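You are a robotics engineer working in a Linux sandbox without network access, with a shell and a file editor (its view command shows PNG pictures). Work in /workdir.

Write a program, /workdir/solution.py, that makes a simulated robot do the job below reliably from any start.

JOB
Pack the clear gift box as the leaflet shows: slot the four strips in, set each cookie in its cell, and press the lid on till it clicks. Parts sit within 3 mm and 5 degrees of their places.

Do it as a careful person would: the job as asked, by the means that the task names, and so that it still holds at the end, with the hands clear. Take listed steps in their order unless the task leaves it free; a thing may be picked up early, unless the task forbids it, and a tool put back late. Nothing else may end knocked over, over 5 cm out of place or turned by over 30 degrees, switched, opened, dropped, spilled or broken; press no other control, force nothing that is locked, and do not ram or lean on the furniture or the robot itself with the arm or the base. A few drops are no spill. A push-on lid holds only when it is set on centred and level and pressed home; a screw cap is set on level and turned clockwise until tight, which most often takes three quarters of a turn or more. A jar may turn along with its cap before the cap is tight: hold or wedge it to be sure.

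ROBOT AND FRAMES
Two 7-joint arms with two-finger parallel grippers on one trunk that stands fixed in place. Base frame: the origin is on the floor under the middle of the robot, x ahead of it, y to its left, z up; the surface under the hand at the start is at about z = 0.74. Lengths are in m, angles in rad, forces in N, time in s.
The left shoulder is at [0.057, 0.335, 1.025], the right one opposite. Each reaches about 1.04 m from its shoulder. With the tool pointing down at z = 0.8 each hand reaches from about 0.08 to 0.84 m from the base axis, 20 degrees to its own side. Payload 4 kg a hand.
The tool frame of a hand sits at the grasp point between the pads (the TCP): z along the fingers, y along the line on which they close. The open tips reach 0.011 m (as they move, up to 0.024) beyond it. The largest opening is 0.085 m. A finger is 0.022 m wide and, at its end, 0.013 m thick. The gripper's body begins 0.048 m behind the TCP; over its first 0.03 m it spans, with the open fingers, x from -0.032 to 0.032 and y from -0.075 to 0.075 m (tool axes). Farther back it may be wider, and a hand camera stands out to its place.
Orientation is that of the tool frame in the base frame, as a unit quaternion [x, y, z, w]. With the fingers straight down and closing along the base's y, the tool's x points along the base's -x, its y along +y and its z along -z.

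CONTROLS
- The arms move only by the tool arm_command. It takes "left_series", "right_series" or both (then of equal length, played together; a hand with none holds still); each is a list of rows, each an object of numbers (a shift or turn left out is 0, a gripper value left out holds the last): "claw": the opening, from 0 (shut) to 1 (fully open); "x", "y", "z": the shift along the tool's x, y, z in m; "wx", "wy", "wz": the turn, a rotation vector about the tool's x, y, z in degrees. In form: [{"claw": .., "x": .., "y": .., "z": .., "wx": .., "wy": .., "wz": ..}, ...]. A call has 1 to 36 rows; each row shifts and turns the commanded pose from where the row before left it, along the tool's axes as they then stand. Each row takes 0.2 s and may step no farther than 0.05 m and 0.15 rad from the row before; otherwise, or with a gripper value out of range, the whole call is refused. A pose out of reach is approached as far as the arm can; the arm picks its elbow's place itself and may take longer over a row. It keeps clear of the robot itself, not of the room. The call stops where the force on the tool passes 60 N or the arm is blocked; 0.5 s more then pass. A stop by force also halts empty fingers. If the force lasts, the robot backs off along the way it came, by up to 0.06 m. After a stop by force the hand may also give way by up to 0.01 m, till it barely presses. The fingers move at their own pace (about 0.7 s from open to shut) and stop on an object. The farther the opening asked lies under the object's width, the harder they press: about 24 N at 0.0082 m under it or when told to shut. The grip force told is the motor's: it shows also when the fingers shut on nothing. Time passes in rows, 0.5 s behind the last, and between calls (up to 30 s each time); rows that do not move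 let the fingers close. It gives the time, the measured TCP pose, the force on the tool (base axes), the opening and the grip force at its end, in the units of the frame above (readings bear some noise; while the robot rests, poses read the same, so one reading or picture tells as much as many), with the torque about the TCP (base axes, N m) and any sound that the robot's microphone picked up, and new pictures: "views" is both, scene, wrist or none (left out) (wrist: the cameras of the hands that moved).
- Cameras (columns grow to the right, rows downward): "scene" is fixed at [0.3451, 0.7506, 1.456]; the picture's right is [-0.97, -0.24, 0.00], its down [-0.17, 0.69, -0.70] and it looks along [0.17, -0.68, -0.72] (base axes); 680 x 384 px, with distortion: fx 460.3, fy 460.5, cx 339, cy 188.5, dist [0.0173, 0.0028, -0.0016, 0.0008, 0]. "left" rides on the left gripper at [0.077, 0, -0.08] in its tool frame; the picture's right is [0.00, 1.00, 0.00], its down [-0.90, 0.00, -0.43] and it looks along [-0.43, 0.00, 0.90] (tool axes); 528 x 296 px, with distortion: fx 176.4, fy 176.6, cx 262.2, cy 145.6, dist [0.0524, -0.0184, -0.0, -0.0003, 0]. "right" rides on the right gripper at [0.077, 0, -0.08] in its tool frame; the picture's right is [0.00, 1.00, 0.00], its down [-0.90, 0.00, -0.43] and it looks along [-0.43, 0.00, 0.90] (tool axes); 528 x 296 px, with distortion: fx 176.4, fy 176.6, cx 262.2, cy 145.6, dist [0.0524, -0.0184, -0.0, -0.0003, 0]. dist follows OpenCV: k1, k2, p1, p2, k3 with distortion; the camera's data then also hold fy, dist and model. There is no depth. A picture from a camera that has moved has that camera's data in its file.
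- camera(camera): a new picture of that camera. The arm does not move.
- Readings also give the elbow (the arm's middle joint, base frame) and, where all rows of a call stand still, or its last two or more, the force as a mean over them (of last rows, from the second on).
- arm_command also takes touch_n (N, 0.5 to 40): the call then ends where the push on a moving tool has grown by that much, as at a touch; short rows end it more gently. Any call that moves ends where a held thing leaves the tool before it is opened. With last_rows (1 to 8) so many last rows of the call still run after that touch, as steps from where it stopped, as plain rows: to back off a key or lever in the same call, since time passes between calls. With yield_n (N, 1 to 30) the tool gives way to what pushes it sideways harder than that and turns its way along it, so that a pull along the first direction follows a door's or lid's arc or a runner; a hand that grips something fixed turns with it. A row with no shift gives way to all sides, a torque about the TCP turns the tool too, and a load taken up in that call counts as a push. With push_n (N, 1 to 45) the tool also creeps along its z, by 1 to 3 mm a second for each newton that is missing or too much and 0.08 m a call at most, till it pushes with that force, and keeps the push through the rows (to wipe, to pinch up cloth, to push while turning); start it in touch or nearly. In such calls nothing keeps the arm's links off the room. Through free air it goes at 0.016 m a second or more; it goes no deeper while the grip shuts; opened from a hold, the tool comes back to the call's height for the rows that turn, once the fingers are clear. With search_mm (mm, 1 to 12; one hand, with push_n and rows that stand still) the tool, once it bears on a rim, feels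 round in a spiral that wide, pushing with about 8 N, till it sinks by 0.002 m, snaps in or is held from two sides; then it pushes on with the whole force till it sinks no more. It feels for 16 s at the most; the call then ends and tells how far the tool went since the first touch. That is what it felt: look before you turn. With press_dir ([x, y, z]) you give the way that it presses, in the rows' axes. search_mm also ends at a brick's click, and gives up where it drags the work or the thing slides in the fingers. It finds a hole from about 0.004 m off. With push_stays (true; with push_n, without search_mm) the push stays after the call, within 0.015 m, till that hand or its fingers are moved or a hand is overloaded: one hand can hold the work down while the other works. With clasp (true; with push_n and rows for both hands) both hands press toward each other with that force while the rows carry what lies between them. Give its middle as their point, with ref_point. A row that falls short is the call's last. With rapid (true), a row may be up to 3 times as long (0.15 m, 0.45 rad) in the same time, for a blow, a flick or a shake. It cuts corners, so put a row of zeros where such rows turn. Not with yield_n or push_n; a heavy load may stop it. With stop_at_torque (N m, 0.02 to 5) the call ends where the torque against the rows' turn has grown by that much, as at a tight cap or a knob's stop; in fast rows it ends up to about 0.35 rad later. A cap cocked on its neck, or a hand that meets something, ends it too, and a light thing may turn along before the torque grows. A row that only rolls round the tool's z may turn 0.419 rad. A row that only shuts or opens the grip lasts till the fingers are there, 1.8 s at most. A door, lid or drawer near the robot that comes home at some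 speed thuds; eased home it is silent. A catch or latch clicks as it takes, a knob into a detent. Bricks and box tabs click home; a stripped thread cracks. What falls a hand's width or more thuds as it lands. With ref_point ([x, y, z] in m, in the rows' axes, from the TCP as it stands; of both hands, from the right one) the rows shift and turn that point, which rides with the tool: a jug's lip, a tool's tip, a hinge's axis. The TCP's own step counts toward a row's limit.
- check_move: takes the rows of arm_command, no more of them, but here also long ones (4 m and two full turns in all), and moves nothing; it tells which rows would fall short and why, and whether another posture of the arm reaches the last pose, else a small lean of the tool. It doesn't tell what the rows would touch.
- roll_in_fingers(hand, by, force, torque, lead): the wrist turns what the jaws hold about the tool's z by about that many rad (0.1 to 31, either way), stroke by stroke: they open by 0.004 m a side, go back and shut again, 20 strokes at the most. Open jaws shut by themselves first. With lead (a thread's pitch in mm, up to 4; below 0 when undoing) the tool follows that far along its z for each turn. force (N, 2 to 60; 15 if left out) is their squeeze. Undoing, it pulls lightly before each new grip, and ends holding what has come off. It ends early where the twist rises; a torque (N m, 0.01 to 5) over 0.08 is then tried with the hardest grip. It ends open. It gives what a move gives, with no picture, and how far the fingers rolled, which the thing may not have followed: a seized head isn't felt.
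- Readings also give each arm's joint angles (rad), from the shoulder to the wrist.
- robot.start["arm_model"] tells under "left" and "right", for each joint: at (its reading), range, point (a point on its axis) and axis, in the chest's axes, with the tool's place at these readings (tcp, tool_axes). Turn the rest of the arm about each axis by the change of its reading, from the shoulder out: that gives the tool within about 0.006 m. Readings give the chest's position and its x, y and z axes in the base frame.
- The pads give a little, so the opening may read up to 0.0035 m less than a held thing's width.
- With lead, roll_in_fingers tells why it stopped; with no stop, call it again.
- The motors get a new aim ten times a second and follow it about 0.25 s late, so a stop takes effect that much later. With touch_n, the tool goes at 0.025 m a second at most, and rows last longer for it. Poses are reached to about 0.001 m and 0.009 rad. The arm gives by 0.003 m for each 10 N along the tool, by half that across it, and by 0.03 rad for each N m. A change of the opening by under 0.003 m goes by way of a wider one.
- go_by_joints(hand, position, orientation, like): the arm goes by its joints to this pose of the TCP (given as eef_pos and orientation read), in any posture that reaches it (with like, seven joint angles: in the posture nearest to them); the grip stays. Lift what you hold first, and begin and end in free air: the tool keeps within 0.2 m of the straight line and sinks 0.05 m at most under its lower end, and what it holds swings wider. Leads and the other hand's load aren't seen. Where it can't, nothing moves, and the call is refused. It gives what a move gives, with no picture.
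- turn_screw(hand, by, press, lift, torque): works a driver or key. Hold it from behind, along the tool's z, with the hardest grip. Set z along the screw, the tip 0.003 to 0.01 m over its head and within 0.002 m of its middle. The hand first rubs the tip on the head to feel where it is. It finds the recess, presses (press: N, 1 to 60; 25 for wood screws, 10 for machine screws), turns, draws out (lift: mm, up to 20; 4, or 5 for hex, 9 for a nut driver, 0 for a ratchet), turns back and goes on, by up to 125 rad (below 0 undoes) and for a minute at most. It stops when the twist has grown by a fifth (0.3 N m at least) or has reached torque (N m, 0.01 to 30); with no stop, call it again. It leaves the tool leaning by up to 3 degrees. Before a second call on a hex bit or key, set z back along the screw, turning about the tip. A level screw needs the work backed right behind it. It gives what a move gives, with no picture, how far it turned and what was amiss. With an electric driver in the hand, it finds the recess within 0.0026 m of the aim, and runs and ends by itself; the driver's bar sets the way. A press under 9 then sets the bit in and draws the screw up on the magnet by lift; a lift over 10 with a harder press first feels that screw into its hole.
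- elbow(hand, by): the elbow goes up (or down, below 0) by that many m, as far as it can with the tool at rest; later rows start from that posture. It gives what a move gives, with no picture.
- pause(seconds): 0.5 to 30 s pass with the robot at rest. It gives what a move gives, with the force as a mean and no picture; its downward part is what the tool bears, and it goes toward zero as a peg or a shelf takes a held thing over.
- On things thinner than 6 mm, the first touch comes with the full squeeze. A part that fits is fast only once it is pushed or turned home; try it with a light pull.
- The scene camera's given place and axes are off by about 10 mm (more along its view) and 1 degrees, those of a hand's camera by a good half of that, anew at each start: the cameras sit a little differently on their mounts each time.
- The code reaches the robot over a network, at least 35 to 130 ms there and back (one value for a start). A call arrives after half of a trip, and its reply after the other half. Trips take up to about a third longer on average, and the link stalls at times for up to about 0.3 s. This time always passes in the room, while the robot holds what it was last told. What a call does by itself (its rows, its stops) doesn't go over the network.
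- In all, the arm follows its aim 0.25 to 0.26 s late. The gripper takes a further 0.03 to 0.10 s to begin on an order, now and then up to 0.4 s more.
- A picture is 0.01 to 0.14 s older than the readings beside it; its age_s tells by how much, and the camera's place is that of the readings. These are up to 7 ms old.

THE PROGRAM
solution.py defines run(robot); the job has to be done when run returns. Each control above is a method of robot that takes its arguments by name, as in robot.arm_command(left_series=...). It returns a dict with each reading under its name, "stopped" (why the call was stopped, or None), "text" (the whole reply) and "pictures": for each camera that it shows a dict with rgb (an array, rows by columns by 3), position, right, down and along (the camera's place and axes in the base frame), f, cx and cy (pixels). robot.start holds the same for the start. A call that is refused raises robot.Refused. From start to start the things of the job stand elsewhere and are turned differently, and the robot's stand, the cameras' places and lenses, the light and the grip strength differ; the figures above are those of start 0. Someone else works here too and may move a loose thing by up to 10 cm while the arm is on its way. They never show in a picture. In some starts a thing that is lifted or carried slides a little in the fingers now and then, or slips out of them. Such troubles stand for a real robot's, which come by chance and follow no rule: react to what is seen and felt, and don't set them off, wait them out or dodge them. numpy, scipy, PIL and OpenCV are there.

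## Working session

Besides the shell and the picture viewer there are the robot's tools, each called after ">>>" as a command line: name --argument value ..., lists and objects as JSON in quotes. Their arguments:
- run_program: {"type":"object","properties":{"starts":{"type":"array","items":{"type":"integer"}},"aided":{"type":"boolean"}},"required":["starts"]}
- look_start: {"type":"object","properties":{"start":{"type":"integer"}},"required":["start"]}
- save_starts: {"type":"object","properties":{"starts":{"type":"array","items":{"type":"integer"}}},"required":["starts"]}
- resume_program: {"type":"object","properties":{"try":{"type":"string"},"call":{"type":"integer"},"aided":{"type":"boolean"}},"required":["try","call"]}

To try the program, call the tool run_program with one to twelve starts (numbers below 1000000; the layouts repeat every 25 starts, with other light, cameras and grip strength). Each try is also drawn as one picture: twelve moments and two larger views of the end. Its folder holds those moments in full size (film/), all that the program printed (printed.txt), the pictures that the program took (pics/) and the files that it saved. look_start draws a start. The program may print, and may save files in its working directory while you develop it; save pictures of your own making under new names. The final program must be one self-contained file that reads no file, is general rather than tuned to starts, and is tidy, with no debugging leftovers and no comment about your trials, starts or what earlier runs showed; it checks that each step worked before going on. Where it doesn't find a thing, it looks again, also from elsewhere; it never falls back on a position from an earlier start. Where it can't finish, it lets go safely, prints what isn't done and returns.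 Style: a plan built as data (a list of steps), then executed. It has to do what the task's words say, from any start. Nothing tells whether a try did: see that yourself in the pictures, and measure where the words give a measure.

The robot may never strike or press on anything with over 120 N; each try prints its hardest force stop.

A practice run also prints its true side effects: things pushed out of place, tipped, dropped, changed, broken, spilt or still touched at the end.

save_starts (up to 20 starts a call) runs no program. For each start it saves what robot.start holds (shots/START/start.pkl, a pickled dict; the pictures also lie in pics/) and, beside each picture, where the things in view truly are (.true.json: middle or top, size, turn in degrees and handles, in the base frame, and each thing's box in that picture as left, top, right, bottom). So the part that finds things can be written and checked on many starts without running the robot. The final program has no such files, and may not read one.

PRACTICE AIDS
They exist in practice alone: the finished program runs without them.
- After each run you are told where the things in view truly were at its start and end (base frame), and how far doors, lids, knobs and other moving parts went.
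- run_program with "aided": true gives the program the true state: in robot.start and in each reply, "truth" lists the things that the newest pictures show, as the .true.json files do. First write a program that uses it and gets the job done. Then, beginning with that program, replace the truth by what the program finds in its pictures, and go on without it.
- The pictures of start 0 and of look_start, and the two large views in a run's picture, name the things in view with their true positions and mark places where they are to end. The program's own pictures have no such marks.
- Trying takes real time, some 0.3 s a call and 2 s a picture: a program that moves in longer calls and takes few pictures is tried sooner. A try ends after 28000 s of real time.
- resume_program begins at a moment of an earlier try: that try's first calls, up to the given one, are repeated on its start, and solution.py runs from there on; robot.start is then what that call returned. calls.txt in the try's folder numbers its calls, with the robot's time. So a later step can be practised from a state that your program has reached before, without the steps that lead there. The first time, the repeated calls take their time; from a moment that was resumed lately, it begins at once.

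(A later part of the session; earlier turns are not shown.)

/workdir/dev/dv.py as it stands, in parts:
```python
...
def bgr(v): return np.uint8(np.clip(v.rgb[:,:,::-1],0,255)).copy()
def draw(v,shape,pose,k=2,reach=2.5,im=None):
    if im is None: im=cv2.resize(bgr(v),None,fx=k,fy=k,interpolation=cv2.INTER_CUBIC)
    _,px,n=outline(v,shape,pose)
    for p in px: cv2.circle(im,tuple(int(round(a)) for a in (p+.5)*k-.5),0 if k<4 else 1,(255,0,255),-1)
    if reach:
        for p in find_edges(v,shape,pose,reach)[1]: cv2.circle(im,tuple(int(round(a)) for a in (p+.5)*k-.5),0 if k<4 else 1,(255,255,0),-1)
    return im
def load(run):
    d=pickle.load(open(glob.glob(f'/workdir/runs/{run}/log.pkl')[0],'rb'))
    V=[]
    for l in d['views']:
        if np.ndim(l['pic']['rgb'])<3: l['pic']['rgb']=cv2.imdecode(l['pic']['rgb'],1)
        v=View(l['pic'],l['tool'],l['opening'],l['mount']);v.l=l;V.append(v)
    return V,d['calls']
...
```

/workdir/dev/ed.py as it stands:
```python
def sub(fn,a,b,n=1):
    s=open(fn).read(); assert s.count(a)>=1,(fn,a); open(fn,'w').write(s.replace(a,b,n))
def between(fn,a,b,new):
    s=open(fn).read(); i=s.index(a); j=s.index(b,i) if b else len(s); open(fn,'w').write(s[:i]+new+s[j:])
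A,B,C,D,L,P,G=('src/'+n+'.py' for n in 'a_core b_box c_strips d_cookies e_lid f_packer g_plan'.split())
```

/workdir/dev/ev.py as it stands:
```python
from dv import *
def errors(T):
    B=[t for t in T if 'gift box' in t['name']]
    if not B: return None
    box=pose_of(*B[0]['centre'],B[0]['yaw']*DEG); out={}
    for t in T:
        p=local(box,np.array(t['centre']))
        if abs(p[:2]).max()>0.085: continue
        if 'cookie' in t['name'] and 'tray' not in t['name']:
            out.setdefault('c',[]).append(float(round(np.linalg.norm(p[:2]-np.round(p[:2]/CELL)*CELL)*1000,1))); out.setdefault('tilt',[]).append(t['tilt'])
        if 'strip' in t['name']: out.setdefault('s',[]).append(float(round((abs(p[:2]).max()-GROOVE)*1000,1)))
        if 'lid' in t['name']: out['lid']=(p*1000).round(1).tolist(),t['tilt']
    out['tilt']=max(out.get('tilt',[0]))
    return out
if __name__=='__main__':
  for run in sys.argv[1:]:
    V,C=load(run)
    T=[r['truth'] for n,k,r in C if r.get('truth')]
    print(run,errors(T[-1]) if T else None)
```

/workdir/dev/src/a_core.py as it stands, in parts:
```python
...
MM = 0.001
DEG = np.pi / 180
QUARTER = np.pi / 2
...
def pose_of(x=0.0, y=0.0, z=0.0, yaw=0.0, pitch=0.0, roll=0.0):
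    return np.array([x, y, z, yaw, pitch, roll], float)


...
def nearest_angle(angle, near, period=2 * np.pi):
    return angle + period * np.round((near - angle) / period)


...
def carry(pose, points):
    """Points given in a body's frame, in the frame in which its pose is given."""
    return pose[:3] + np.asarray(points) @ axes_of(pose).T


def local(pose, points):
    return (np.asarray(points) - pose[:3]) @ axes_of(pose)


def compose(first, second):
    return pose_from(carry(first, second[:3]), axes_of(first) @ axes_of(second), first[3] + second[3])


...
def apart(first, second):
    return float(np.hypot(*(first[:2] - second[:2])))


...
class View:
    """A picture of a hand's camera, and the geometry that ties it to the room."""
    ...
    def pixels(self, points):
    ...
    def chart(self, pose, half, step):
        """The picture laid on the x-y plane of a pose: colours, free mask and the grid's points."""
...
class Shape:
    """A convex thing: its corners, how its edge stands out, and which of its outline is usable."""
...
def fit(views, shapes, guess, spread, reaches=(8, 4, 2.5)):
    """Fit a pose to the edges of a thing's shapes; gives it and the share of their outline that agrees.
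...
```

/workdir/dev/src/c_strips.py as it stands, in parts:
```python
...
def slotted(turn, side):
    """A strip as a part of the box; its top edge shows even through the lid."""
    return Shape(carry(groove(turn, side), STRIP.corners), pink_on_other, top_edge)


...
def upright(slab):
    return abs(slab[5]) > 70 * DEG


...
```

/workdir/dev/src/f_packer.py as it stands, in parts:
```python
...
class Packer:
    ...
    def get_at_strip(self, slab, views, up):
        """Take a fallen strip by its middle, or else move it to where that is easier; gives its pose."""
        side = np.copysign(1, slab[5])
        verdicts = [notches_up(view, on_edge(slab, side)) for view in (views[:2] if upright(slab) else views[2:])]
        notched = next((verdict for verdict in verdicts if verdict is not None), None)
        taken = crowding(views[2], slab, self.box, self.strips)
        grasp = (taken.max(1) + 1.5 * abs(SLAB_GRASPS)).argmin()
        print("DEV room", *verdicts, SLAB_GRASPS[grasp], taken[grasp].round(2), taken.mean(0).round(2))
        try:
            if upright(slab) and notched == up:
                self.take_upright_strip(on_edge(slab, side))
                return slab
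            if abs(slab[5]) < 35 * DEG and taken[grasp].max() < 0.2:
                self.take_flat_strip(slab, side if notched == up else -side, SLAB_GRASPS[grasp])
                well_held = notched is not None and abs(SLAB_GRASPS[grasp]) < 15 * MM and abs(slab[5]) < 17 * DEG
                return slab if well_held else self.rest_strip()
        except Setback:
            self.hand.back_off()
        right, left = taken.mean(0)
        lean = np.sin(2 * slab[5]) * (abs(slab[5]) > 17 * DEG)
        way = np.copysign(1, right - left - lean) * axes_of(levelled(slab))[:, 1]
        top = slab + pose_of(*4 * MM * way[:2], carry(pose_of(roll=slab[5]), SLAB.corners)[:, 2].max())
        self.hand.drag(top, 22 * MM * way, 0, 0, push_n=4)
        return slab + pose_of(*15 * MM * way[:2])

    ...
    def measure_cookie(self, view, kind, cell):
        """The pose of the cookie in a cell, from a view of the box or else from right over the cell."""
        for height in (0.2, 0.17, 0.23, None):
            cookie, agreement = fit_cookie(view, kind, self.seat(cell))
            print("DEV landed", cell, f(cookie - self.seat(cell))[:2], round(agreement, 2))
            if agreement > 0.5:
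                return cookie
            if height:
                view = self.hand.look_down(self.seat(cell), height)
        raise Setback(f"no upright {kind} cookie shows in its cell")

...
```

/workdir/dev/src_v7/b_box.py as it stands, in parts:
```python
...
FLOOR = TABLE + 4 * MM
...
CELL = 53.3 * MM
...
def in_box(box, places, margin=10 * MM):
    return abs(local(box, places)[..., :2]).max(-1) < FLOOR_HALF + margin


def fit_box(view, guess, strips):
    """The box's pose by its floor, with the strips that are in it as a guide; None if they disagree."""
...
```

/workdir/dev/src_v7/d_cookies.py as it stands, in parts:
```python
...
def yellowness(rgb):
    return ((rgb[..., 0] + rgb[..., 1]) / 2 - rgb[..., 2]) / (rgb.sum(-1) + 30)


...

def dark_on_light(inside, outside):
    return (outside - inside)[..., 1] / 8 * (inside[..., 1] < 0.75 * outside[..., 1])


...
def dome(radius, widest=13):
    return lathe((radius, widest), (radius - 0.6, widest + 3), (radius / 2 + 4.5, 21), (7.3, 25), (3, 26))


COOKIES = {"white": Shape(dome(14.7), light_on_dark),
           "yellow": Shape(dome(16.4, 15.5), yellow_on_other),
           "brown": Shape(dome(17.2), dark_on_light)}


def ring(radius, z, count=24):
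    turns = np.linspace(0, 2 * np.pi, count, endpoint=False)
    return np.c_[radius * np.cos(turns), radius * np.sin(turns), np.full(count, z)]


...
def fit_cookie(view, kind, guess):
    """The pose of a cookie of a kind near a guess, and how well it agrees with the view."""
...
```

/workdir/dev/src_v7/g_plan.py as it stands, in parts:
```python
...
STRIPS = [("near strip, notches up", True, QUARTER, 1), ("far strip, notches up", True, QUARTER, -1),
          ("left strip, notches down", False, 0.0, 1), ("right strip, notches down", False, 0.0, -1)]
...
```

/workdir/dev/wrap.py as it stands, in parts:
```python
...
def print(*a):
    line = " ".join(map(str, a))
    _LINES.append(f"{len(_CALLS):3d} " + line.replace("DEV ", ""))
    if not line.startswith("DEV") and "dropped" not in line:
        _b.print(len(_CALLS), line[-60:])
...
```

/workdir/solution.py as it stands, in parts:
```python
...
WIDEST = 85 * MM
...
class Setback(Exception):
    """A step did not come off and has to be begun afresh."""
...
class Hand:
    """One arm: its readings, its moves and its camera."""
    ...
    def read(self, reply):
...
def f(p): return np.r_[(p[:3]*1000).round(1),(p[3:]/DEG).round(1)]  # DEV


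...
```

View /workdir/runs/033_start78/film.png

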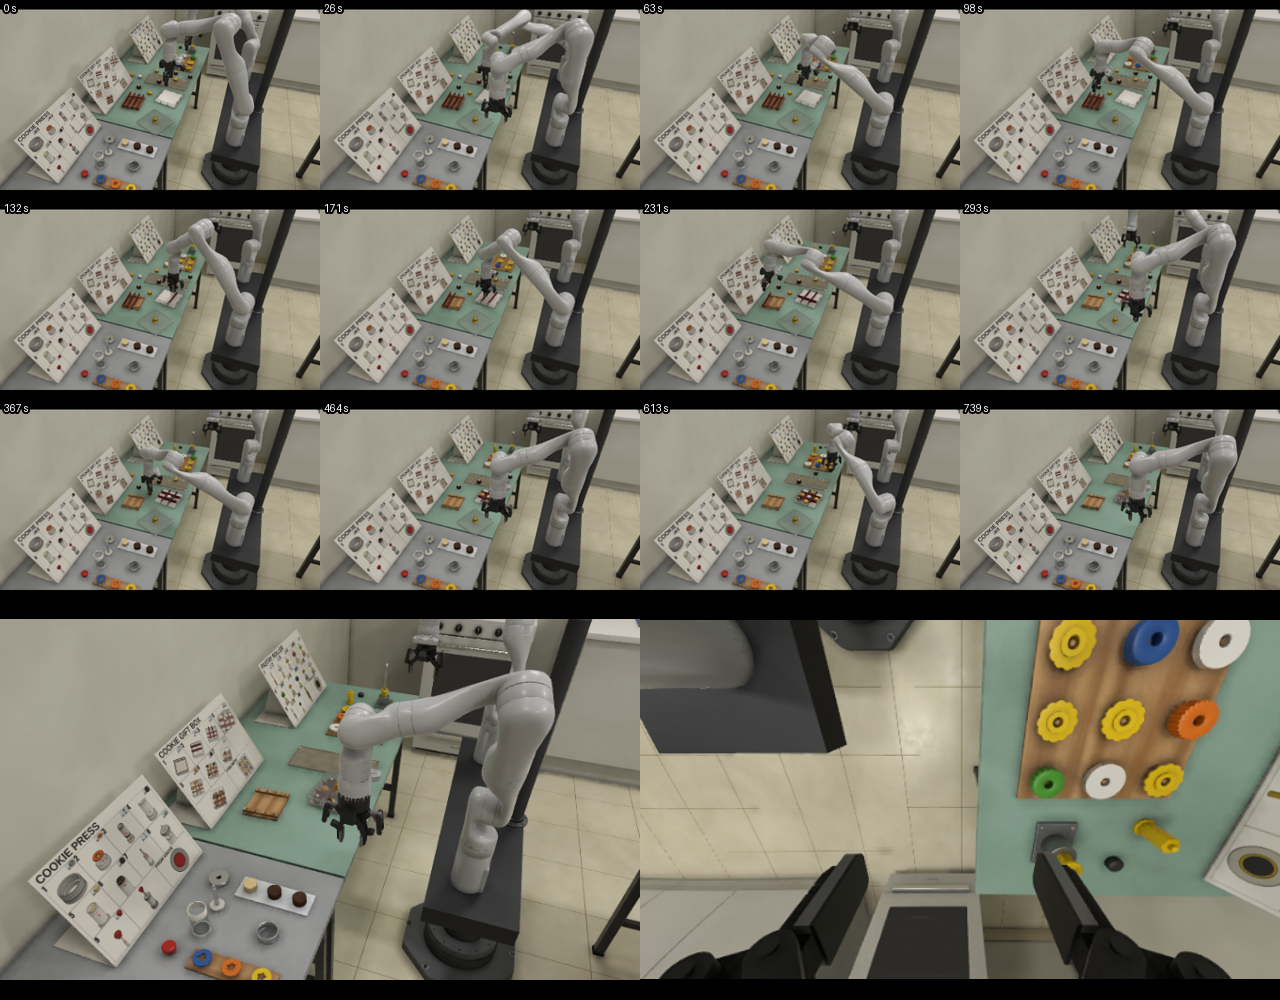

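```bash
cd /workdir/dev; grep -E "landed|slid|drop|lid|box|stands" ../runs/033_start67/dev.txt | sed 's/  */ /g' | tail -n 95 | cut -c1-80 | tr '\n' '|'; cat > t11.py <<'E'
from ev import *
V,C=load(sys.argv[1])
last=None
for i,(n,k,r) in enumerate(C):
    T=r.get('truth')
    if not T: continue
    B=[t for t in T if 'gift box' in t['name']]
    if not B or i<int(sys.argv[2]): continue
    box=pose_of(*B[0]['centre'],B[0]['yaw']*DEG)
    s=[B[0]['centre'],B[0]['yaw']]+[t['centre'][:2] for t in T if 'cookie' in t['name'] and abs(local(box,np.array(t['centre']))[:2]).max()<.08]
    if s!=last: print(i+1,s)
    last=s
E
python t11.py 033_start67 280
```

```text
 22 done measure the right camera on the box| 39 done measure the left camera on the box| 66 box [ 0.2 -0.1 0. -0.5] 0.99 0.99 0.99| 68 stands [ 0.1 0.5 -0. ] 1.0| 84 box [0.2 0.2 0. 1. ] 0.98 0.98 0.98| 86 stands [-0.1 0.4 0. ] 1.0|102 box [ 0.2 -0. 0. 3.2] 0.98 0.98 0.98|104 stands [-0. -0.1 0. ] 0.88|120 box [-0.2 0.2 0. 1.1] 0.99 0.99 0.99|122 stands [ 0.6 -0. 0.1] 0.98|143 stands [ 0.8 -0.8 0.3] 0.87|144 drop (0, 0) 49 [ 0.1 -0.2 0.3 -0. -0.1 0.2] False|148 box [0. 0. 0. 3.1] 1.0 1.0 1.0|148 landed (0, 0) [-1.7 -1.2] 0.74|150 slide [1.7 1.2] 0.8 True|151 slid [ 1.8 1.6 0.9 0.1 0.1 -0.2] [-0.9 -0.4 3.4] None|154 box [-0.3 0.1 0. 0.8] 1.0 1.0 1.0|154 landed (0, 0) [1. 0.8] 0.82|163 stands [ 0.5 -0.5 -0.1] 0.98|164 drop (1, 0) 49 [-0.2 -0.3 -0.6 -0. 0.1 -0. ] False|168 box [ 0.2 -0.3 0. -0.5] 0.98 0.98 0.98|168 landed (1, 0) [0.4 0.2] 0.95|177 stands [ 0.4 -1.1 -0.2] 0.82|178 drop (0, 1) 49 [ 0.4 0.1 0.2 -0.2 0.1 -0.1] False|182 box [0.2 0.4 0. 0.3] 0.99 0.99 0.99|182 landed (0, 1) [0.5 0.4] 0.92|193 stands [ 0.4 -0.6 -0.1] 0.98|194 drop (-1, 0) 49 [ 0.9 -0.4 0.1 -0. 0.2 0.2] False|198 box [ 0.3 -0.1 0. -0.6] 0.99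 0.99 0.99|198 landed (-1, 0) [-0.1 -0.7] 0.98|229 stands [ 0.3 -0.2 0.2] 0.98|230 drop (0, -1) 49 [ 0.4 -0.2 0.2 0. -0. 0. ] False|234 box [-0.5 0.1 0. 0.1] 0.97 0.97 0.97|234 landed (0, -1) [ 0.1 -0.6] 1.0|243 stands [-0.2 -1.3 0.1] 0.72|244 drop (1, 1) 59 [-0.1 -0.1 -0.6 -0.1 0.1 0.1] False|248 box [0.1 0.3 0. 1.8] 0.94 0.94 0.94|248 landed (1, 1) [1.9 1.1] 0.95|251 slide [-1.9 -1.1] -0.8 True|252 slid [-1. -0.4 0.4 -0. 0.2 -0.1] [0.1 0.8 1.8] None|255 box [ 0.7 -0.8 0. -3.3] 0.95 0.95 0.95|255 landed (1, 1) [0.4 1. ] 1.0|265 stands [ 0.1 -0.6 0.1] 0.93|266 drop (-1, 1) 57 [ 1. 0. -0.6 -0.2 0.1 -0. ] False|270 box [-0.4 0.6 0. 2.4] 0.96 0.96 0.96|270 landed (-1, 1) [ 0.7 -0.2] 1.0|279 stands [-0.8 0.2 -0.2] 0.8|280 drop (1, -1) 59 [-0.3 -0.4 -0.5 0. 0.1 0.1] False|284 box [ 0.3 0.1 0. -0.2] 0.95 0.96 0.96|284 landed (1, -1) [3.1 1.5] 0.98|286 slide [-3.1 -1.5] -0.6 True|287 slid [-3. -1.5 0.8 -0.2 -0.1 -0.2] [-0.1 0.4 3. ] None|290 box [-0.3 -0.5 0. -0.8] 0.95 0.95 0.95|290 landed (1, -1) [-0.2 -0.1] 0.98|299 stands [ 0.4 0.7 -0.2] 0.92|300 drop (-1, -1) 57 [ 0. 1.1 0.6 0.2 -0.1 0.1] False|304 box [ 0.1 0.1 0. -0.5] 0.95 0.95 0.95|304 landed (-1, -1) [0.1 1.6] 0.98|306 box [ 0.1 -0.4 0. -0.7] 0.95 0.95 0.95|306 landed (0, 0) [-0. 0.6] 0.77|306 landed (1, 0) [ 0.1 -0.2] 0.98|306 landed (0, 1) [0. 0.7] 1.0|306 landed (-1, 0) [-0. -0.8] 1.0|306 landed (0, -1) [-0. -0.7] 0.98|306 landed (1, 1) [0.8 1.2] 1.0|306 landed (-1, 1) [ 0.4 -0.2] 1.0|306 landed (1, -1) [-0.1 -0. ] 0.98|306 landed (-1, -1) [0. 1.5] 1.0|309 box [-0.5 -0.4 0. -1.6] 0.91 0.92 0.92|315 lid [525.7 294.6 752. 59.9 -0. 0. ] 0.87|317 grip lid [ -0.2 -0.1 -29.2 -0. -0. 0. ] 0.0267 [-0.1 -0.7 1.6]|320 stands [0.2 0.6 0.2] 0.9|322 lid touch [ 0.3 -0.4 1.2 -0. 0.1 0. ] |323 lid press 22 [ 0.5 -0.3 0. -0. -0. 0.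 ] [-0.6 0.4 1.5] snap|326 done press the lid on|327 The box is packed and shut.|281 [[0.549, 0.078, 0.758], 177.0, [0.551, 0.079], [0.547, 0.024], [0.602, 0.075], [0.496, 0.08], [0.552, 0.131], [0.603, 0.024], [0.605, 0.129], [0.499, 0.133]]
287 [[0.549, 0.078, 0.758], 177.0, [0.551, 0.079], [0.547, 0.024], [0.602, 0.075], [0.496, 0.08], [0.552, 0.131], [0.6, 0.023], [0.605, 0.129], [0.499, 0.133]]
288 [[0.549, 0.078, 0.758], 177.0, [0.551, 0.079], [0.547, 0.024], [0.602, 0.075], [0.496, 0.08], [0.552, 0.131], [0.599, 0.022], [0.605, 0.129], [0.499, 0.133]]
298 [[0.549, 0.078, 0.758], 177.0, [0.551, 0.079], [0.547, 0.024], [0.602, 0.075], [0.496, 0.08], [0.552, 0.131], [0.493, 0.028], [0.599, 0.022], [0.605, 0.129], [0.499, 0.133]]
300 [[0.549, 0.078, 0.758], 177.0, [0.551, 0.079], [0.547, 0.024], [0.602, 0.075], [0.496, 0.08], [0.552, 0.131], [0.493, 0.029], [0.599, 0.022], [0.605, 0.129], [0.499, 0.133]]
322 [[0.549, 0.077, 0.758], 177.0, [0.551, 0.078], [0.546, 0.024], [0.602, 0.074], [0.496, 0.079], [0.552, 0.13], [0.493, 0.028], [0.599, 0.021], [0.605, 0.128], [0.499, 0.132]]
323 [[0.549, 0.076, 0.758], 177.0, [0.551, 0.078], [0.547, 0.023], [0.602, 0.074], [0.496, 0.079], [0.552, 0.13], [0.494, 0.028], [0.599, 0.021], [0.606, 0.128], [0.5, 0.132]]
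```

```bash
cd /workdir/dev; ls ../runs | tr '\n' ' ' | cut -c1-3000; cat > t12.py <<'E'
from ev import *
out=[];ims=[]
STR=[slotted(t,s) for _,_,t,s in STRIPS]
for run in sys.argv[1:]:
    V,C=load(run); row=[]
    for v in V:
        T=v.l['truth']
        if 'centre_cookies' not in v.l['where'] or not T: continue
        B=[t for t in T if 'gift box' in t['name']]; W=[t for t in T if 'white sugar' in t['name']]
        if not B or not W: continue
        tb=pose_of(*B[0]['centre'][:2],FLOOR,nearest_angle(B[0]['yaw']*DEG,0,QUARTER))
        box=fit_box(v,tb,STR)
        if box is None: continue
        c,a=fit_cookie(v,'white',box)
        te=np.array(W[0]['centre'][:2])-tb[:2]
        row.append(np.r_[((c-box)[:2]-te)*1000,a])
        if len(row) in (1,9):
            px=v.pixels(carry(c,[0,0,.015])).round().astype(int)
            im=draw(v,COOKIES['white'],c,k=6)
            raw=cv2.resize(bgr(v),None,fx=6,fy=6,interpolation=cv2.INTER_CUBIC)
            ims.append(im[px[1]*6-150:px[1]*6+150,px[0]*6-150:px[0]*6+150])
    row=np.array(row); print(run,len(row),row.mean(0).round(2),row.std(0).round(2))
ims=[i for i in ims if i.shape[:2]==(300,300)]
while len(ims)%4: ims.append(0*ims[0])
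cv2.imwrite('o1.png',np.vstack([np.hstack(ims[i:i+4]) for i in range(0,len(ims),4)]))
E
python t12.py 033_start78 033_start89 033_start91 033_start67 033_start68 033_start69 033_start70 033_start71
```

```text
004_start0 005_start0 006_start0 007_start0 008_start0 009_start14 009_start23 009_start24 009_start3 009_start5 009_start6 010_start25 010_start26 010_start27 010_start29 010_start32 010_start33 010_start34 010_start35 010_start36 010_start37 011_start0 011_start1 012_start3 013_start0 014_start0 014_start1 015_start3 016_start0 017_start1 017_start11 017_start12 017_start2 017_start4 017_start7 017_start8 017_start9 018_start0 018_start2 019_start0 020_start0 021_start14 021_start23 021_start24 021_start3 021_start5 021_start6 022_start25 022_start26 022_start27 022_start29 022_start32 022_start33 022_start34 022_start35 022_start36 022_start37 023_start38 023_start39 024_start40 024_start41 024_start42 024_start43 024_start44 024_start45 024_start46 024_start47 024_start48 024_start49 025_start48 026_start53 026_start55 026_start56 026_start64 026_start73 026_start74 027_start55 027_start56 027_start64 027_start74 027_start78 027_start80 028_start41 028_start43 028_start78 028_start80 028_start81 028_start89 028_start98 028_start99 029_start51 029_start52 029_start54 029_start57 029_start58 029_start66 030_start51 030_start53 030_start54 030_start55 030_start56 030_start57 030_start58 030_start66 031_start53 031_start55 031_start56 031_start64 031_start73 031_start74 032_start74 032_start78 032_start80 032_start81 032_start89 032_start98 033_start67 033_start68 033_start69 033_start70 033_start71 033_start78 033_start89 033_start91 
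033_start78 12 [-1.2   0.15  0.8 ] [0.36 0.36 0.11]
033_start89 11 [-0.96 -1.05  0.68] [0.64 0.41 0.09]
033_start91 13 [-0.62  0.08  0.8 ] [0.69 0.41 0.09]
033_start67 12 [-1.53 -0.27  0.8 ] [0.47 0.21 0.06]
033_start68 10 [-0.94  0.12  0.81] [0.11 0.21 0.14]
033_start69 14 [-0.86  0.58  0.95] [0.3  0.36 0.04]
033_start70 10 [-0.21  0.81  0.68] [0.52 0.65 0.06]
033_start71 14 [-0.68  0.29  0.93] [0.32 0.21 0.05]
```

View /workdir/dev/o1.png

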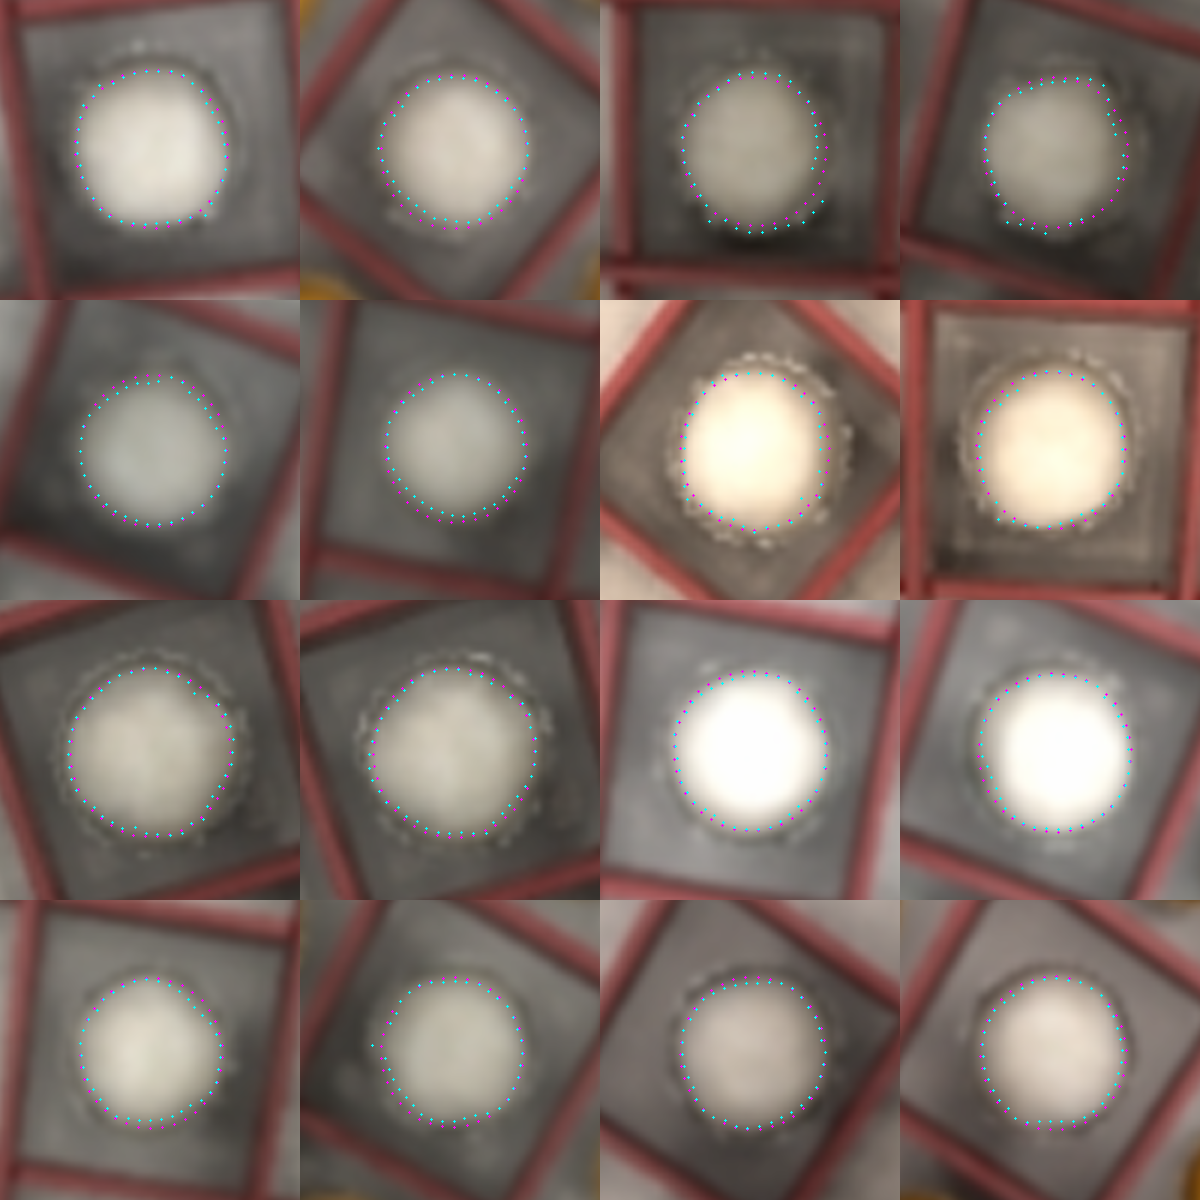

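```bash
cd /workdir/dev; cat > t13.py <<'E'
from ev import *
import pickle
STR=[slotted(t,s) for _,_,t,s in STRIPS]
data=[]
for run in sys.argv[1:]:
    try: V,C=load(run)
    except Exception as e: continue
    n=0
    for v in V:
        T=v.l['truth']
        if 'centre_cookies' not in v.l['where'] or not T: continue
        B=[t for t in T if 'gift box' in t['name']]
        if not B: continue
        tb=pose_of(*B[0]['centre'][:2],FLOOR,nearest_angle(B[0]['yaw']*DEG,0,QUARTER))
        if apart(tb,v.eye)>0.03: continue
        n+=1
        if n%3!=1: continue
        box=fit_box(v,tb,STR)
        if box is None: continue
        ck=[(t['name'].split()[0],np.array(t['centre'][:2])-tb[:2]) for t in T if 'cookie' in t['name'] and 'tray' not in t['name'] and in_box(tb,np.array(t['centre']),0)]
        l=dict(v.l); l['pic']=dict(l['pic'],rgb=cv2.imencode('.png',l['pic']['rgb'])[1]); l.pop('truth')
        data.append((run,l,box,ck))
pickle.dump(data,open('incell.pkl','wb')); print(len(data),len({d[0] for d in data}))
E
timeout 560 python t13.py $(cd ../runs; ls -d 02[2-8]_* 033_*); ls -la incell.pkl
```

```text
47 11
-rw-r--r-- 1 agent agent 10461171 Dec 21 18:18 incell.pkl
```

```bash
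cd /workdir/dev; cat > t14.py <<'E'
from ev import *
import pickle
def get():
    out=[]
    for run,l,box,ck in pickle.load(open('incell.pkl','rb')):
        l['pic']['rgb']=cv2.imdecode(l['pic']['rgb'],1)
        out.append((run,View(l['pic'],l['tool'],l['opening'],l['mount']),box,ck))
    return out
if __name__=='__main__':
  ims=[];seen=set()
  for run,v,box,ck in get():
    if run in seen: continue
    w=[e for k,e in ck if k=='white']
    if not w: continue
    seen.add(run)
    p=pose_of(*(box[:2]+w[0]),FLOOR+13*MM)
    rgb,_,pts=v.chart(p,24*MM,0.25*MM)
    y=(rgb[...,0]-rgb[...,2])/(rgb.sum(-1)+30)
    y=np.clip((y-np.median(y[:20]))*2500+80,0,255)
    a=np.uint8(np.clip(rgb[...,::-1],0,255)).copy(); b=np.uint8(np.dstack([y]*3)).copy()
    for im in (a,b):
        for q in ring(17.5*4,0,36): cv2.circle(im,(int(96+q[0]),int(96+q[1])),1,(0,0,255),-1)
    ims.append(np.vstack([a,b]))
  while len(ims)%6: ims.append(0*ims[0])
  cv2.imwrite('o1.png',np.vstack([np.hstack(ims[i:i+6]) for i in range(0,len(ims),6)]))
E
python t14.py
```

```text
(no output)
```

View /workdir/dev/o1.png

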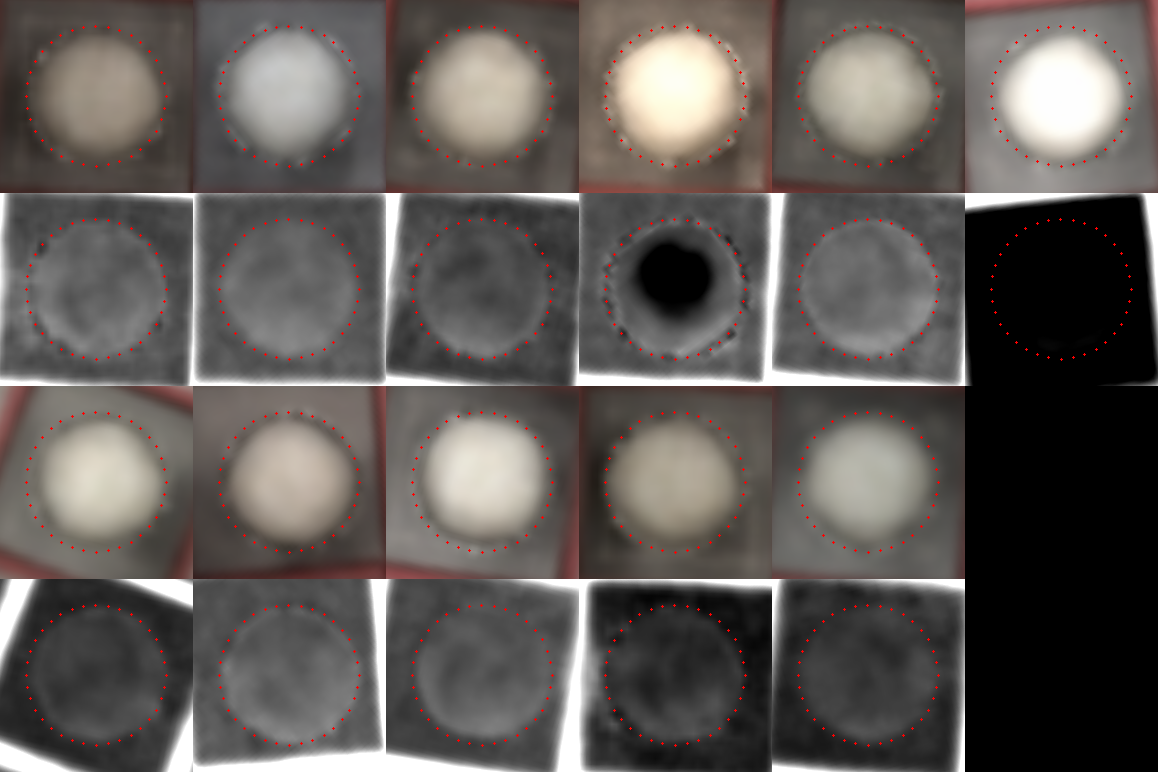

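```bash
cd /workdir/dev; cat > t15.py <<'E'
from t14 import *
D=get()
def warm(rgb): return (rgb[...,0]-rgb[...,2])/(rgb.sum(-1)+30)
def report(name,kind,fn):
    rows={}
    for run,v,box,ck in D:
        for k,e in ck:
            if k!=kind: continue
            cell=np.round(local(box,np.r_[box[:2]+e,0])[:2]/CELL)
            seat=compose(box,pose_of(*cell*CELL))
            c,a=fit_cookie(v,kind,seat)
            if a<0.5: continue
            c,a=fn(v,c,a)
            rows.setdefault((run,tuple(cell)),[]).append(np.r_[((c-box)[:2]-e)*1000,a])
    al=np.vstack([np.array(r) for r in rows.values()]); within=np.vstack([np.array(r)-np.mean(r,0) for r in rows.values()])
    print(name,len(al),'mean',al.mean(0).round(2),'std',al.std(0).round(2),'within',within.std(0).round(2)[:2],'max',np.hypot(al[:,0],al[:,1]).max().round(1),'minagree',al[:,2].min().round(2))
for k in COOKIES: report(k,k,lambda v,c,a:(c,a))
for nm,ch in (('yel',yellowness),('warm',warm)):
  for r in (16,16.5,17):
    for th in (0.002,0.004):
        S=Shape(dome(r),lambda i,o:(ch(i)-ch(o))/th)
        report(f'{nm} {r} {th}','white',lambda v,c,a:fit([v],[S],c,[.002,.002,0,0,0,0],(3,2.5)))
E
python t15.py
```

```text
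white 47 mean [-0.77  0.06  0.81] std [0.56 0.65 0.13] within [0.38 0.33] max 2.0 minagree 0.57
yellow 129 mean [-0.12  0.13  0.95] std [0.38 0.52 0.06] within [0.15 0.17] max 1.5 minagree 0.72
brown 58 mean [-0.07  0.19  1.  ] std [0.37 0.45 0.01] within [0.12 0.09] max 1.4 minagree 0.91
yel 16 0.002 47 mean [-0.34  0.3   0.61] std [0.73 0.7  0.1 ] within [0.62 0.61] max 2.1 minagree 0.41
yel 16 0.004 47 mean [-0.11  0.35  0.59] std [0.79 0.66 0.09] within [0.61 0.57] max 1.8 minagree 0.41
yel 16.5 0.002 47 mean [-0.41  0.3   0.84] std [0.39 0.41 0.09] within [0.25 0.28] max 1.4 minagree 0.58
yel 16.5 0.004 47 mean [-0.36  0.3   0.79] std [0.4  0.42 0.1 ] within [0.26 0.29] max 1.3 minagree 0.56
yel 17 0.002 47 mean [-0.53  0.22  0.9 ] std [0.41 0.36 0.09] within [0.24 0.21] max 1.4 minagree 0.73
yel 17 0.004 47 mean [-0.52  0.22  0.86] std [0.42 0.35 0.1 ] within [0.24 0.2 ] max 1.4 minagree 0.66
warm 16 0.002 47 mean [-0.34  0.31  0.64] std [0.65 0.66 0.1 ] within [0.49 0.46] max 1.7 minagree 0.46
warm 16 0.004 47 mean [-0.18  0.4   0.62] std [0.69 0.64 0.1 ] within [0.5  0.49] max 1.7 minagree 0.4
warm 16.5 0.002 47 mean [-0.41  0.25  0.83] std [0.37 0.39 0.1 ] within [0.24 0.27] max 1.2 minagree 0.58
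warm 16.5 0.004 47 mean [-0.39  0.25  0.8 ] std [0.38 0.39 0.1 ] within [0.25 0.28] max 1.2 minagree 0.56
warm 17 0.002 47 mean [-0.51  0.2   0.91] std [0.4  0.34 0.09] within [0.24 0.21] max 1.3 minagree 0.73
warm 17 0.004 47 mean [-0.52  0.19  0.86] std [0.4  0.34 0.1 ] within [0.24 0.19] max 1.3 minagree 0.63
```

```bash
cd /workdir/dev; cat > e2.py <<'E'
from ed import *
sub(D,'''def dark_on_light''','''def cream_on_grey(inside, outside):
    return (yellowness(inside) - yellowness(outside)) / 0.003


def dark_on_light''')
sub(D,'''           "brown": Shape(dome(17.2), dark_on_light)}
''','''           "brown": Shape(dome(17.2), dark_on_light)}
BOXED_COOKIES = {**COOKIES, "white": Shape(dome(16.6), cream_on_grey)}
''')
sub(P,'''            if agreement > 0.5:
                return cookie
''','''            if agreement > 0.5:
                return fit([view], [BOXED_COOKIES[kind]], cookie, [0.002, 0.002, 0, 0, 0, 0], (3, 2.5))[0]
''')
sub(P,'''        top = slab + pose_of(*4 * MM * way[:2], carry''','''        top = slab + pose_of(*(8 if upright(slab) else 4) * MM * way[:2], carry''')
E
python e2.py; cd ../runs; for d in 01[7-9]* 02* 03*; do if [ -f $d/printed.txt ]; then l=$(grep -E "left the tool|not between|the measured one" $d/printed.txt | head -3 | cut -c1-70 | tr '\n' '|'); [ -n "$l" ] && echo "$d $l"; fi; done; ls */printed.txt | wc -l
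```

```text
022_start29 109 slot in the left strip, notches down: the left arm was stopped: st|
022_start32 102 slot in the right strip, notches down: the left arm was stopped: s|
024_start43 84 slot in the left strip, notches down: the left arm was stopped: sto|
024_start47 66 slot in the far strip, notches up: the left arm was stopped: stoppe|
026_start64 100 slot in the far strip, notches up: the left arm was stopped: stopp|
027_start64 192 slot in the right strip, notches down: the left arm was stopped: s|
028_start41 85 slot in the left strip, notches down: the left arm was stopped: sto|
030_start58 232 slot in the left strip, notches down: the right arm was stopped: s|
032_start81 87 ng left the tool; the commanded pose is now the measured one|
033_start67 48 ng left the tool; the commanded pose is now the measured one|
124
```

```bash
cd /workdir/dev; cat > drop3.py <<'E'


# ---- development: let some cookies and the lid fall on their way to the box
_count, _armed = [0], []
_close = Hand.close_on
def _close_on(self, name, pose, width):
    _close(self, name, pose, width)
    if "cookie" in name or "lid" in name:
        rng = np.random.default_rng(int(pose[0] * 1e6))
        _count[0] += 1
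        if _count[0] in (2, 5, 8) or "lid" in name and _count[0] < 100:
            _armed.append([int(rng.random() < 0.4), rng.uniform(0.2, 1.0), width])
        if "lid" in name:
            _count[0] = 100
Hand.close_on = _close_on
_command = Hand.command
def _cmd(self, rows, **options):
    if _armed and len(rows) > 7:
        if _armed[0][0]:
            _armed[0][0] -= 1
        else:
            _, share, width = _armed.pop()
            k = int(share * (len(rows) - 5))
            rows = [dict(r) for r in rows[:k + 4]]
            rows[k]["claw"] = (width + 8 * MM) / WIDEST
            _command(self, rows, **options)
            self.aim = self.pose.copy()
            print("DEV DROPPED", round(share, 2), f(self.pose))
            raise Setback("dropped")
    _command(self, rows, **options)
Hand.command = _cmd
E
cat src/*.py wrap.py drop3.py > ../solution.py; python -c "import ast;ast.parse(open('../solution.py').read())"
```

```text
(no output)
```

>>> run_program --starts '[1003,1005,1006,1014,1023,1024]' --aided true

```text
start 1003: the program ran to its end; ended at 815 s after 351 calls; force stops 0; side effects: none; picture: runs/034_start1003/film.png
truly, at the start (base frame, m): 
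truly, at the end (base frame, m): 
351 The box is packed and shut.

start 1005: the program ran to its end; ended at 402 s after 173 calls; force stops 0; side effects: none; picture: runs/034_start1005/film.png
truly, at the start (base frame, m): 
truly, at the end (base frame, m): clear gift box middle [0.356, 0.075, 0.758], turned -91.0 degrees; red divider strip middle [0.329, 0.076, 0.756], turned -91.0 degrees; red divider strip middle [0.382, 0.074, 0.756], turned -91.0 degrees; red divider strip middle [0.356, 0.101, 0.756], turned 179.0 degrees; red divider strip middle [0.354, 0.049, 0.756], turned 179.0 degrees; white sugar cookie middle [0.355, 0.076, 0.757], turned 141.0 degrees; yellow pineapple cookie middle [0.409, 0.075, 0.757], turned 110.0 degrees; yellow pineapple cookie middle [0.291, -0.222, 0.753], turned -81.0 degrees; yellow pineapple cookie middle [0.556, -0.108, 0.757], turned -23.0 degrees; yellow pineapple cookie middle [0.525, -0.229, 0.753], turned 98.0 degrees; brown cocoa cookie middle [0.273, -0.106, 0.753], turned 109.0 degrees; brown cocoa cookie middle [0.502, 0.04, 0.753], turned -146.0 degrees; brown cocoa cookie middle [0.617, 0.013, 0.753], turned 9.0 degrees; brown cocoa cookie middle [0.597, -0.284, 0.753], turned 112.0 degrees; clear square lid middle [0.379, 0.34, 0.76], turned -122.0 degrees; green dotted ring middle [0.347, -0.503, 0.765], turned -90.0 degrees
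156 ookie in cell (1, 0): the cookie met something over its cell
160 ookie in cell (1, 0): the cookie met something over its cell
164 ookie in cell (1, 0): the cookie met something over its cell
168 ookie in cell (1, 0): the cookie met something over its cell
173 cookie in cell (-1, -1); check all cookies; press the lid on

start 1006: the program ran to its end; ended at 753 s after 338 calls; force stops 0; side effects: none; picture: runs/034_start1006/film.png
truly, at the start (base frame, m): 
truly, at the end (base frame, m): clear gift box middle [0.41, 0.019, 0.758], turned -94.0 degrees; red divider strip middle [0.383, 0.021, 0.756], turned -94.0 degrees; red divider strip middle [0.436, 0.017, 0.756], turned -94.0 degrees; red divider strip middle [0.411, 0.046, 0.756], turned 176.0 degrees; red divider strip middle [0.408, -0.008, 0.756], turned 176.0 degrees; white sugar cookie middle [0.411, 0.02, 0.757], turned 44.0 degrees; yellow pineapple cookie middle [0.412, 0.072, 0.757], turned -178.0 degrees; yellow pineapple cookie middle [0.463, 0.014, 0.757], turned 79.0 degrees; yellow pineapple cookie middle [0.406, -0.034, 0.757], turned -68.0 degrees; yellow pineapple cookie middle [0.356, 0.023, 0.757], turned 53.0 degrees; brown cocoa cookie middle [0.466, 0.068, 0.757], turned 89.0 degrees; brown cocoa cookie middle [0.354, -0.032, 0.757], turned 2.0 degrees; brown cocoa cookie middle [0.459, -0.038, 0.757], turned -127.0 degrees; brown cocoa cookie middle [0.36, 0.074, 0.757], turned -8.0 degrees; clear square lid middle [0.41, 0.019, 0.787], turned -94.0 degrees; yellow fluted disc middle [0.397, -0.467, 0.761], turned -90.0 degrees
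338 The box is packed and shut.

start 1014: the program ran to its end; ended at 1067 s after 387 calls; force stops 0; side effects: none; picture: runs/034_start1014/film.png
truly, at the start (base frame, m): 
truly, at the end (base frame, m): clear gift box middle [0.468, 0.026, 0.758], turned -93.0 degrees; red divider strip middle [0.442, 0.028, 0.756], turned -93.0 degrees; red divider strip middle [0.495, 0.025, 0.756], turned -93.0 degrees; red divider strip middle [0.47, 0.052, 0.756], turned -3.0 degrees; red divider strip middle [0.467, -0.001, 0.756], turned -3.0 degrees; white sugar cookie middle [0.469, 0.024, 0.757], turned -142.0 degrees; yellow pineapple cookie middle [0.421, -0.014, 0.759], turned 18.0 degrees; yellow pineapple cookie middle [0.416, 0.029, 0.757], turned -123.0 degrees; yellow pineapple cookie middle [0.521, 0.023, 0.757], turned 129.0 degrees; yellow pineapple cookie middle [0.472, 0.079, 0.757], turned 34.0 degrees; brown cocoa cookie middle [0.604, -0.137, 0.757], turned 89.0 degrees; brown cocoa cookie middle [0.595, -0.032, 0.753], turned -166.0 degrees; brown cocoa cookie middle [0.718, -0.3, 0.753], turned 135.0 degrees; clear square lid middle [0.507, 0.298, 0.76], turned 69.0 degrees; cocoa dough round middle [0.438, 0.514, 0.758], turned -90.0 degrees; yellow fluted disc middle [0.447, -0.467, 0.761], turned -90.0 degrees
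241  a yellow cookie in cell (0, -1): no yellow cookie was found
276  a yellow cookie in cell (0, -1): no yellow cookie was found
314  a yellow cookie in cell (0, -1): no yellow cookie was found
349  a yellow cookie in cell (0, -1): no yellow cookie was found
386  a yellow cookie in cell (0, -1): no yellow cookie was found
387 cookie in cell (-1, -1); check all cookies; press the lid on

start 1023: the program ran to its end; ended at 710 s after 315 calls; force stops 0; side effects: none; picture: runs/034_start1023/film.png
truly, at the start (base frame, m): 
truly, at the end (base frame, m): clear gift box middle [0.419, 0.121, 0.758], turned -93.0 degrees; red divider strip middle [0.393, 0.123, 0.756], turned -93.0 degrees; red divider strip middle [0.446, 0.12, 0.756], turned -93.0 degrees; red divider strip middle [0.421, 0.147, 0.756], turned 177.0 degrees; red divider strip middle [0.418, 0.094, 0.756], turned 177.0 degrees; white sugar cookie middle [0.42, 0.122, 0.757], turned -89.0 degrees; yellow pineapple cookie middle [0.367, 0.125, 0.757], turned 129.0 degrees; yellow pineapple cookie middle [0.422, 0.174, 0.757], turned -100.0 degrees; yellow pineapple cookie middle [0.472, 0.117, 0.757], turned -84.0 degrees; yellow pineapple cookie middle [0.416, 0.068, 0.757], turned 142.0 degrees; brown cocoa cookie middle [0.476, 0.171, 0.757], turned 20.0 degrees; brown cocoa cookie middle [0.371, 0.178, 0.757], turned -55.0 degrees; brown cocoa cookie middle [0.364, 0.071, 0.757], turned -105.0 degrees; brown cocoa cookie middle [0.47, 0.065, 0.757], turned -21.0 degrees; clear square lid middle [0.419, 0.121, 0.787], turned 177.0 degrees; green dotted ring middle [0.397, -0.453, 0.765], turned -90.0 degrees
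315 The box is packed and shut.

start 1024: the program ran to its end; ended at 864 s after 402 calls; force stops 0; side effects: none; picture: runs/034_start1024/film.png
truly, at the start (base frame, m): 
truly, at the end (base frame, m): clear gift box middle [0.469, 0.067, 0.758], turned -98.0 degrees; red divider strip middle [0.443, 0.071, 0.756], turned -98.0 degrees; red divider strip middle [0.495, 0.063, 0.756], turned -98.0 degrees; red divider strip middle [0.473, 0.093, 0.756], turned 172.0 degrees; red divider strip middle [0.465, 0.041, 0.756], turned 172.0 degrees; white sugar cookie middle [0.469, 0.068, 0.757], turned 138.0 degrees; yellow pineapple cookie middle [0.462, 0.014, 0.757], turned 141.0 degrees; yellow pineapple cookie middle [0.416, 0.074, 0.757], turned -159.0 degrees; yellow pineapple cookie middle [0.476, 0.119, 0.757], turned -162.0 degrees; brown cocoa cookie middle [0.408, 0.021, 0.757], turned 71.0 degrees; brown cocoa cookie middle [0.424, 0.128, 0.757], turned -107.0 degrees; brown cocoa cookie middle [0.53, 0.112, 0.757], turned 88.0 degrees; brown cocoa cookie middle [0.513, 0.006, 0.757], turned -24.0 degrees; clear square lid middle [0.486, 0.187, 0.778], turned -98.0 degrees; yellow fluted disc middle [0.447, -0.467, 0.761], turned -90.0 degrees; yellow fluted disc middle [0.447, -0.381, 0.761], turned -90.0 degrees
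142 ell (1, 0): the yellow cookie is no longer where it was seen
338 press the lid on: no lid was found
359 press the lid on: no lid was found
380 press the lid on: no lid was found
401 press the lid on: no lid was found
402 Not done: press the lid on
```

```bash
cd /workdir/dev; cat > t16.py <<'E'
from ev import *
import re
for run in sys.argv[1:]:
    V,C=load(run)
    for line in open(f'../runs/{run}/dev.txt'):
        if 'DROPPED' in line:
            n=int(line.split()[0]); r=C[n-1][2]
            h='left' if 'left_series' in C[n-1][1] else 'right'
            p=np.array(r[h+'_eef_pos'])
            T=next((v.l['truth'] for v in V if v.l['n']>n and v.l['truth']),[])
            o=[t for t in T if ('cookie' in t['name'] and 'tray' not in t['name']) or 'lid' in t['name']]
            o=min(o,key=lambda t:np.linalg.norm(np.array(t['centre'][:2])-p[:2]),default=None)
            print(run,n,line.split()[2],p.round(3),o and (o['name'][:6],o['centre'],o['tilt']))
E
python t16.py $(cd ../runs; ls -d 034_*)
```

```text
034_start1003 150 0.67 [0.677 0.078 0.833] ('yellow', [0.581, 0.074, 0.757], 0)
034_start1003 188 0.36 [ 0.57  -0.024  0.836] ('yellow', [0.625, -0.089, 0.757], 0)
034_start1003 257 0.52 [0.776 0.035 0.833] ('brown ', [0.786, 0.036, 0.753], 0)
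034_start1003 330 0.21 [0.534 0.197 0.834] ('yellow', [0.536, 0.136, 0.757], 0)
034_start1005 142 0.98 [0.408 0.073 0.815] ('yellow', [0.408, 0.074, 0.757], 0)
034_start1006 147 0.61 [ 0.462 -0.136  0.833] ('yellow', [0.463, -0.138, 0.757], 0)
034_start1006 189 0.95 [ 0.574 -0.046  0.832] ('yellow', [0.574, -0.045, 0.753], 0)
034_start1006 228 0.51 [0.499 0.035 0.835] ('yellow', [0.462, 0.015, 0.757], 0)
034_start1006 317 0.45 [0.414 0.248 0.833] ('clear ', [0.415, 0.248, 0.76], 0)
034_start1014 143 0.44 [ 0.767 -0.127  0.833] ('yellow', [0.773, -0.126, 0.753], 0)
034_start1014 186 0.69 [0.414 0.028 0.818] ('yellow', [0.419, -0.013, 0.76], 121)
034_start1023 143 0.97 [ 0.489 -0.028  0.832] ('yellow', [0.488, -0.028, 0.757], 0)
034_start1023 179 0.79 [ 0.546 -0.182  0.833] ('yellow', [0.546, -0.184, 0.753], 0)
034_start1023 216 0.41 [0.677 0.074 0.833] ('brown ', [0.672, 0.077, 0.753], 0)
034_start1023 294 0.46 [0.407 0.363 0.832] ('clear ', [0.407, 0.364, 0.76], 0)
034_start1024 153 0.66 [ 0.749 -0.251  0.833] ('yellow', [0.75, -0.25, 0.753], 0)
034_start1024 189 0.52 [ 0.395 -0.295  0.833] ('yellow', [0.392, -0.294, 0.753], 0)
034_start1024 226 0.66 [0.528 0.112 0.827] ('yellow', [0.476, 0.119, 0.757], 0)
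034_start1024 317 0.46 [0.471 0.091 0.833] ('white ', [0.469, 0.068, 0.757], 0)
```

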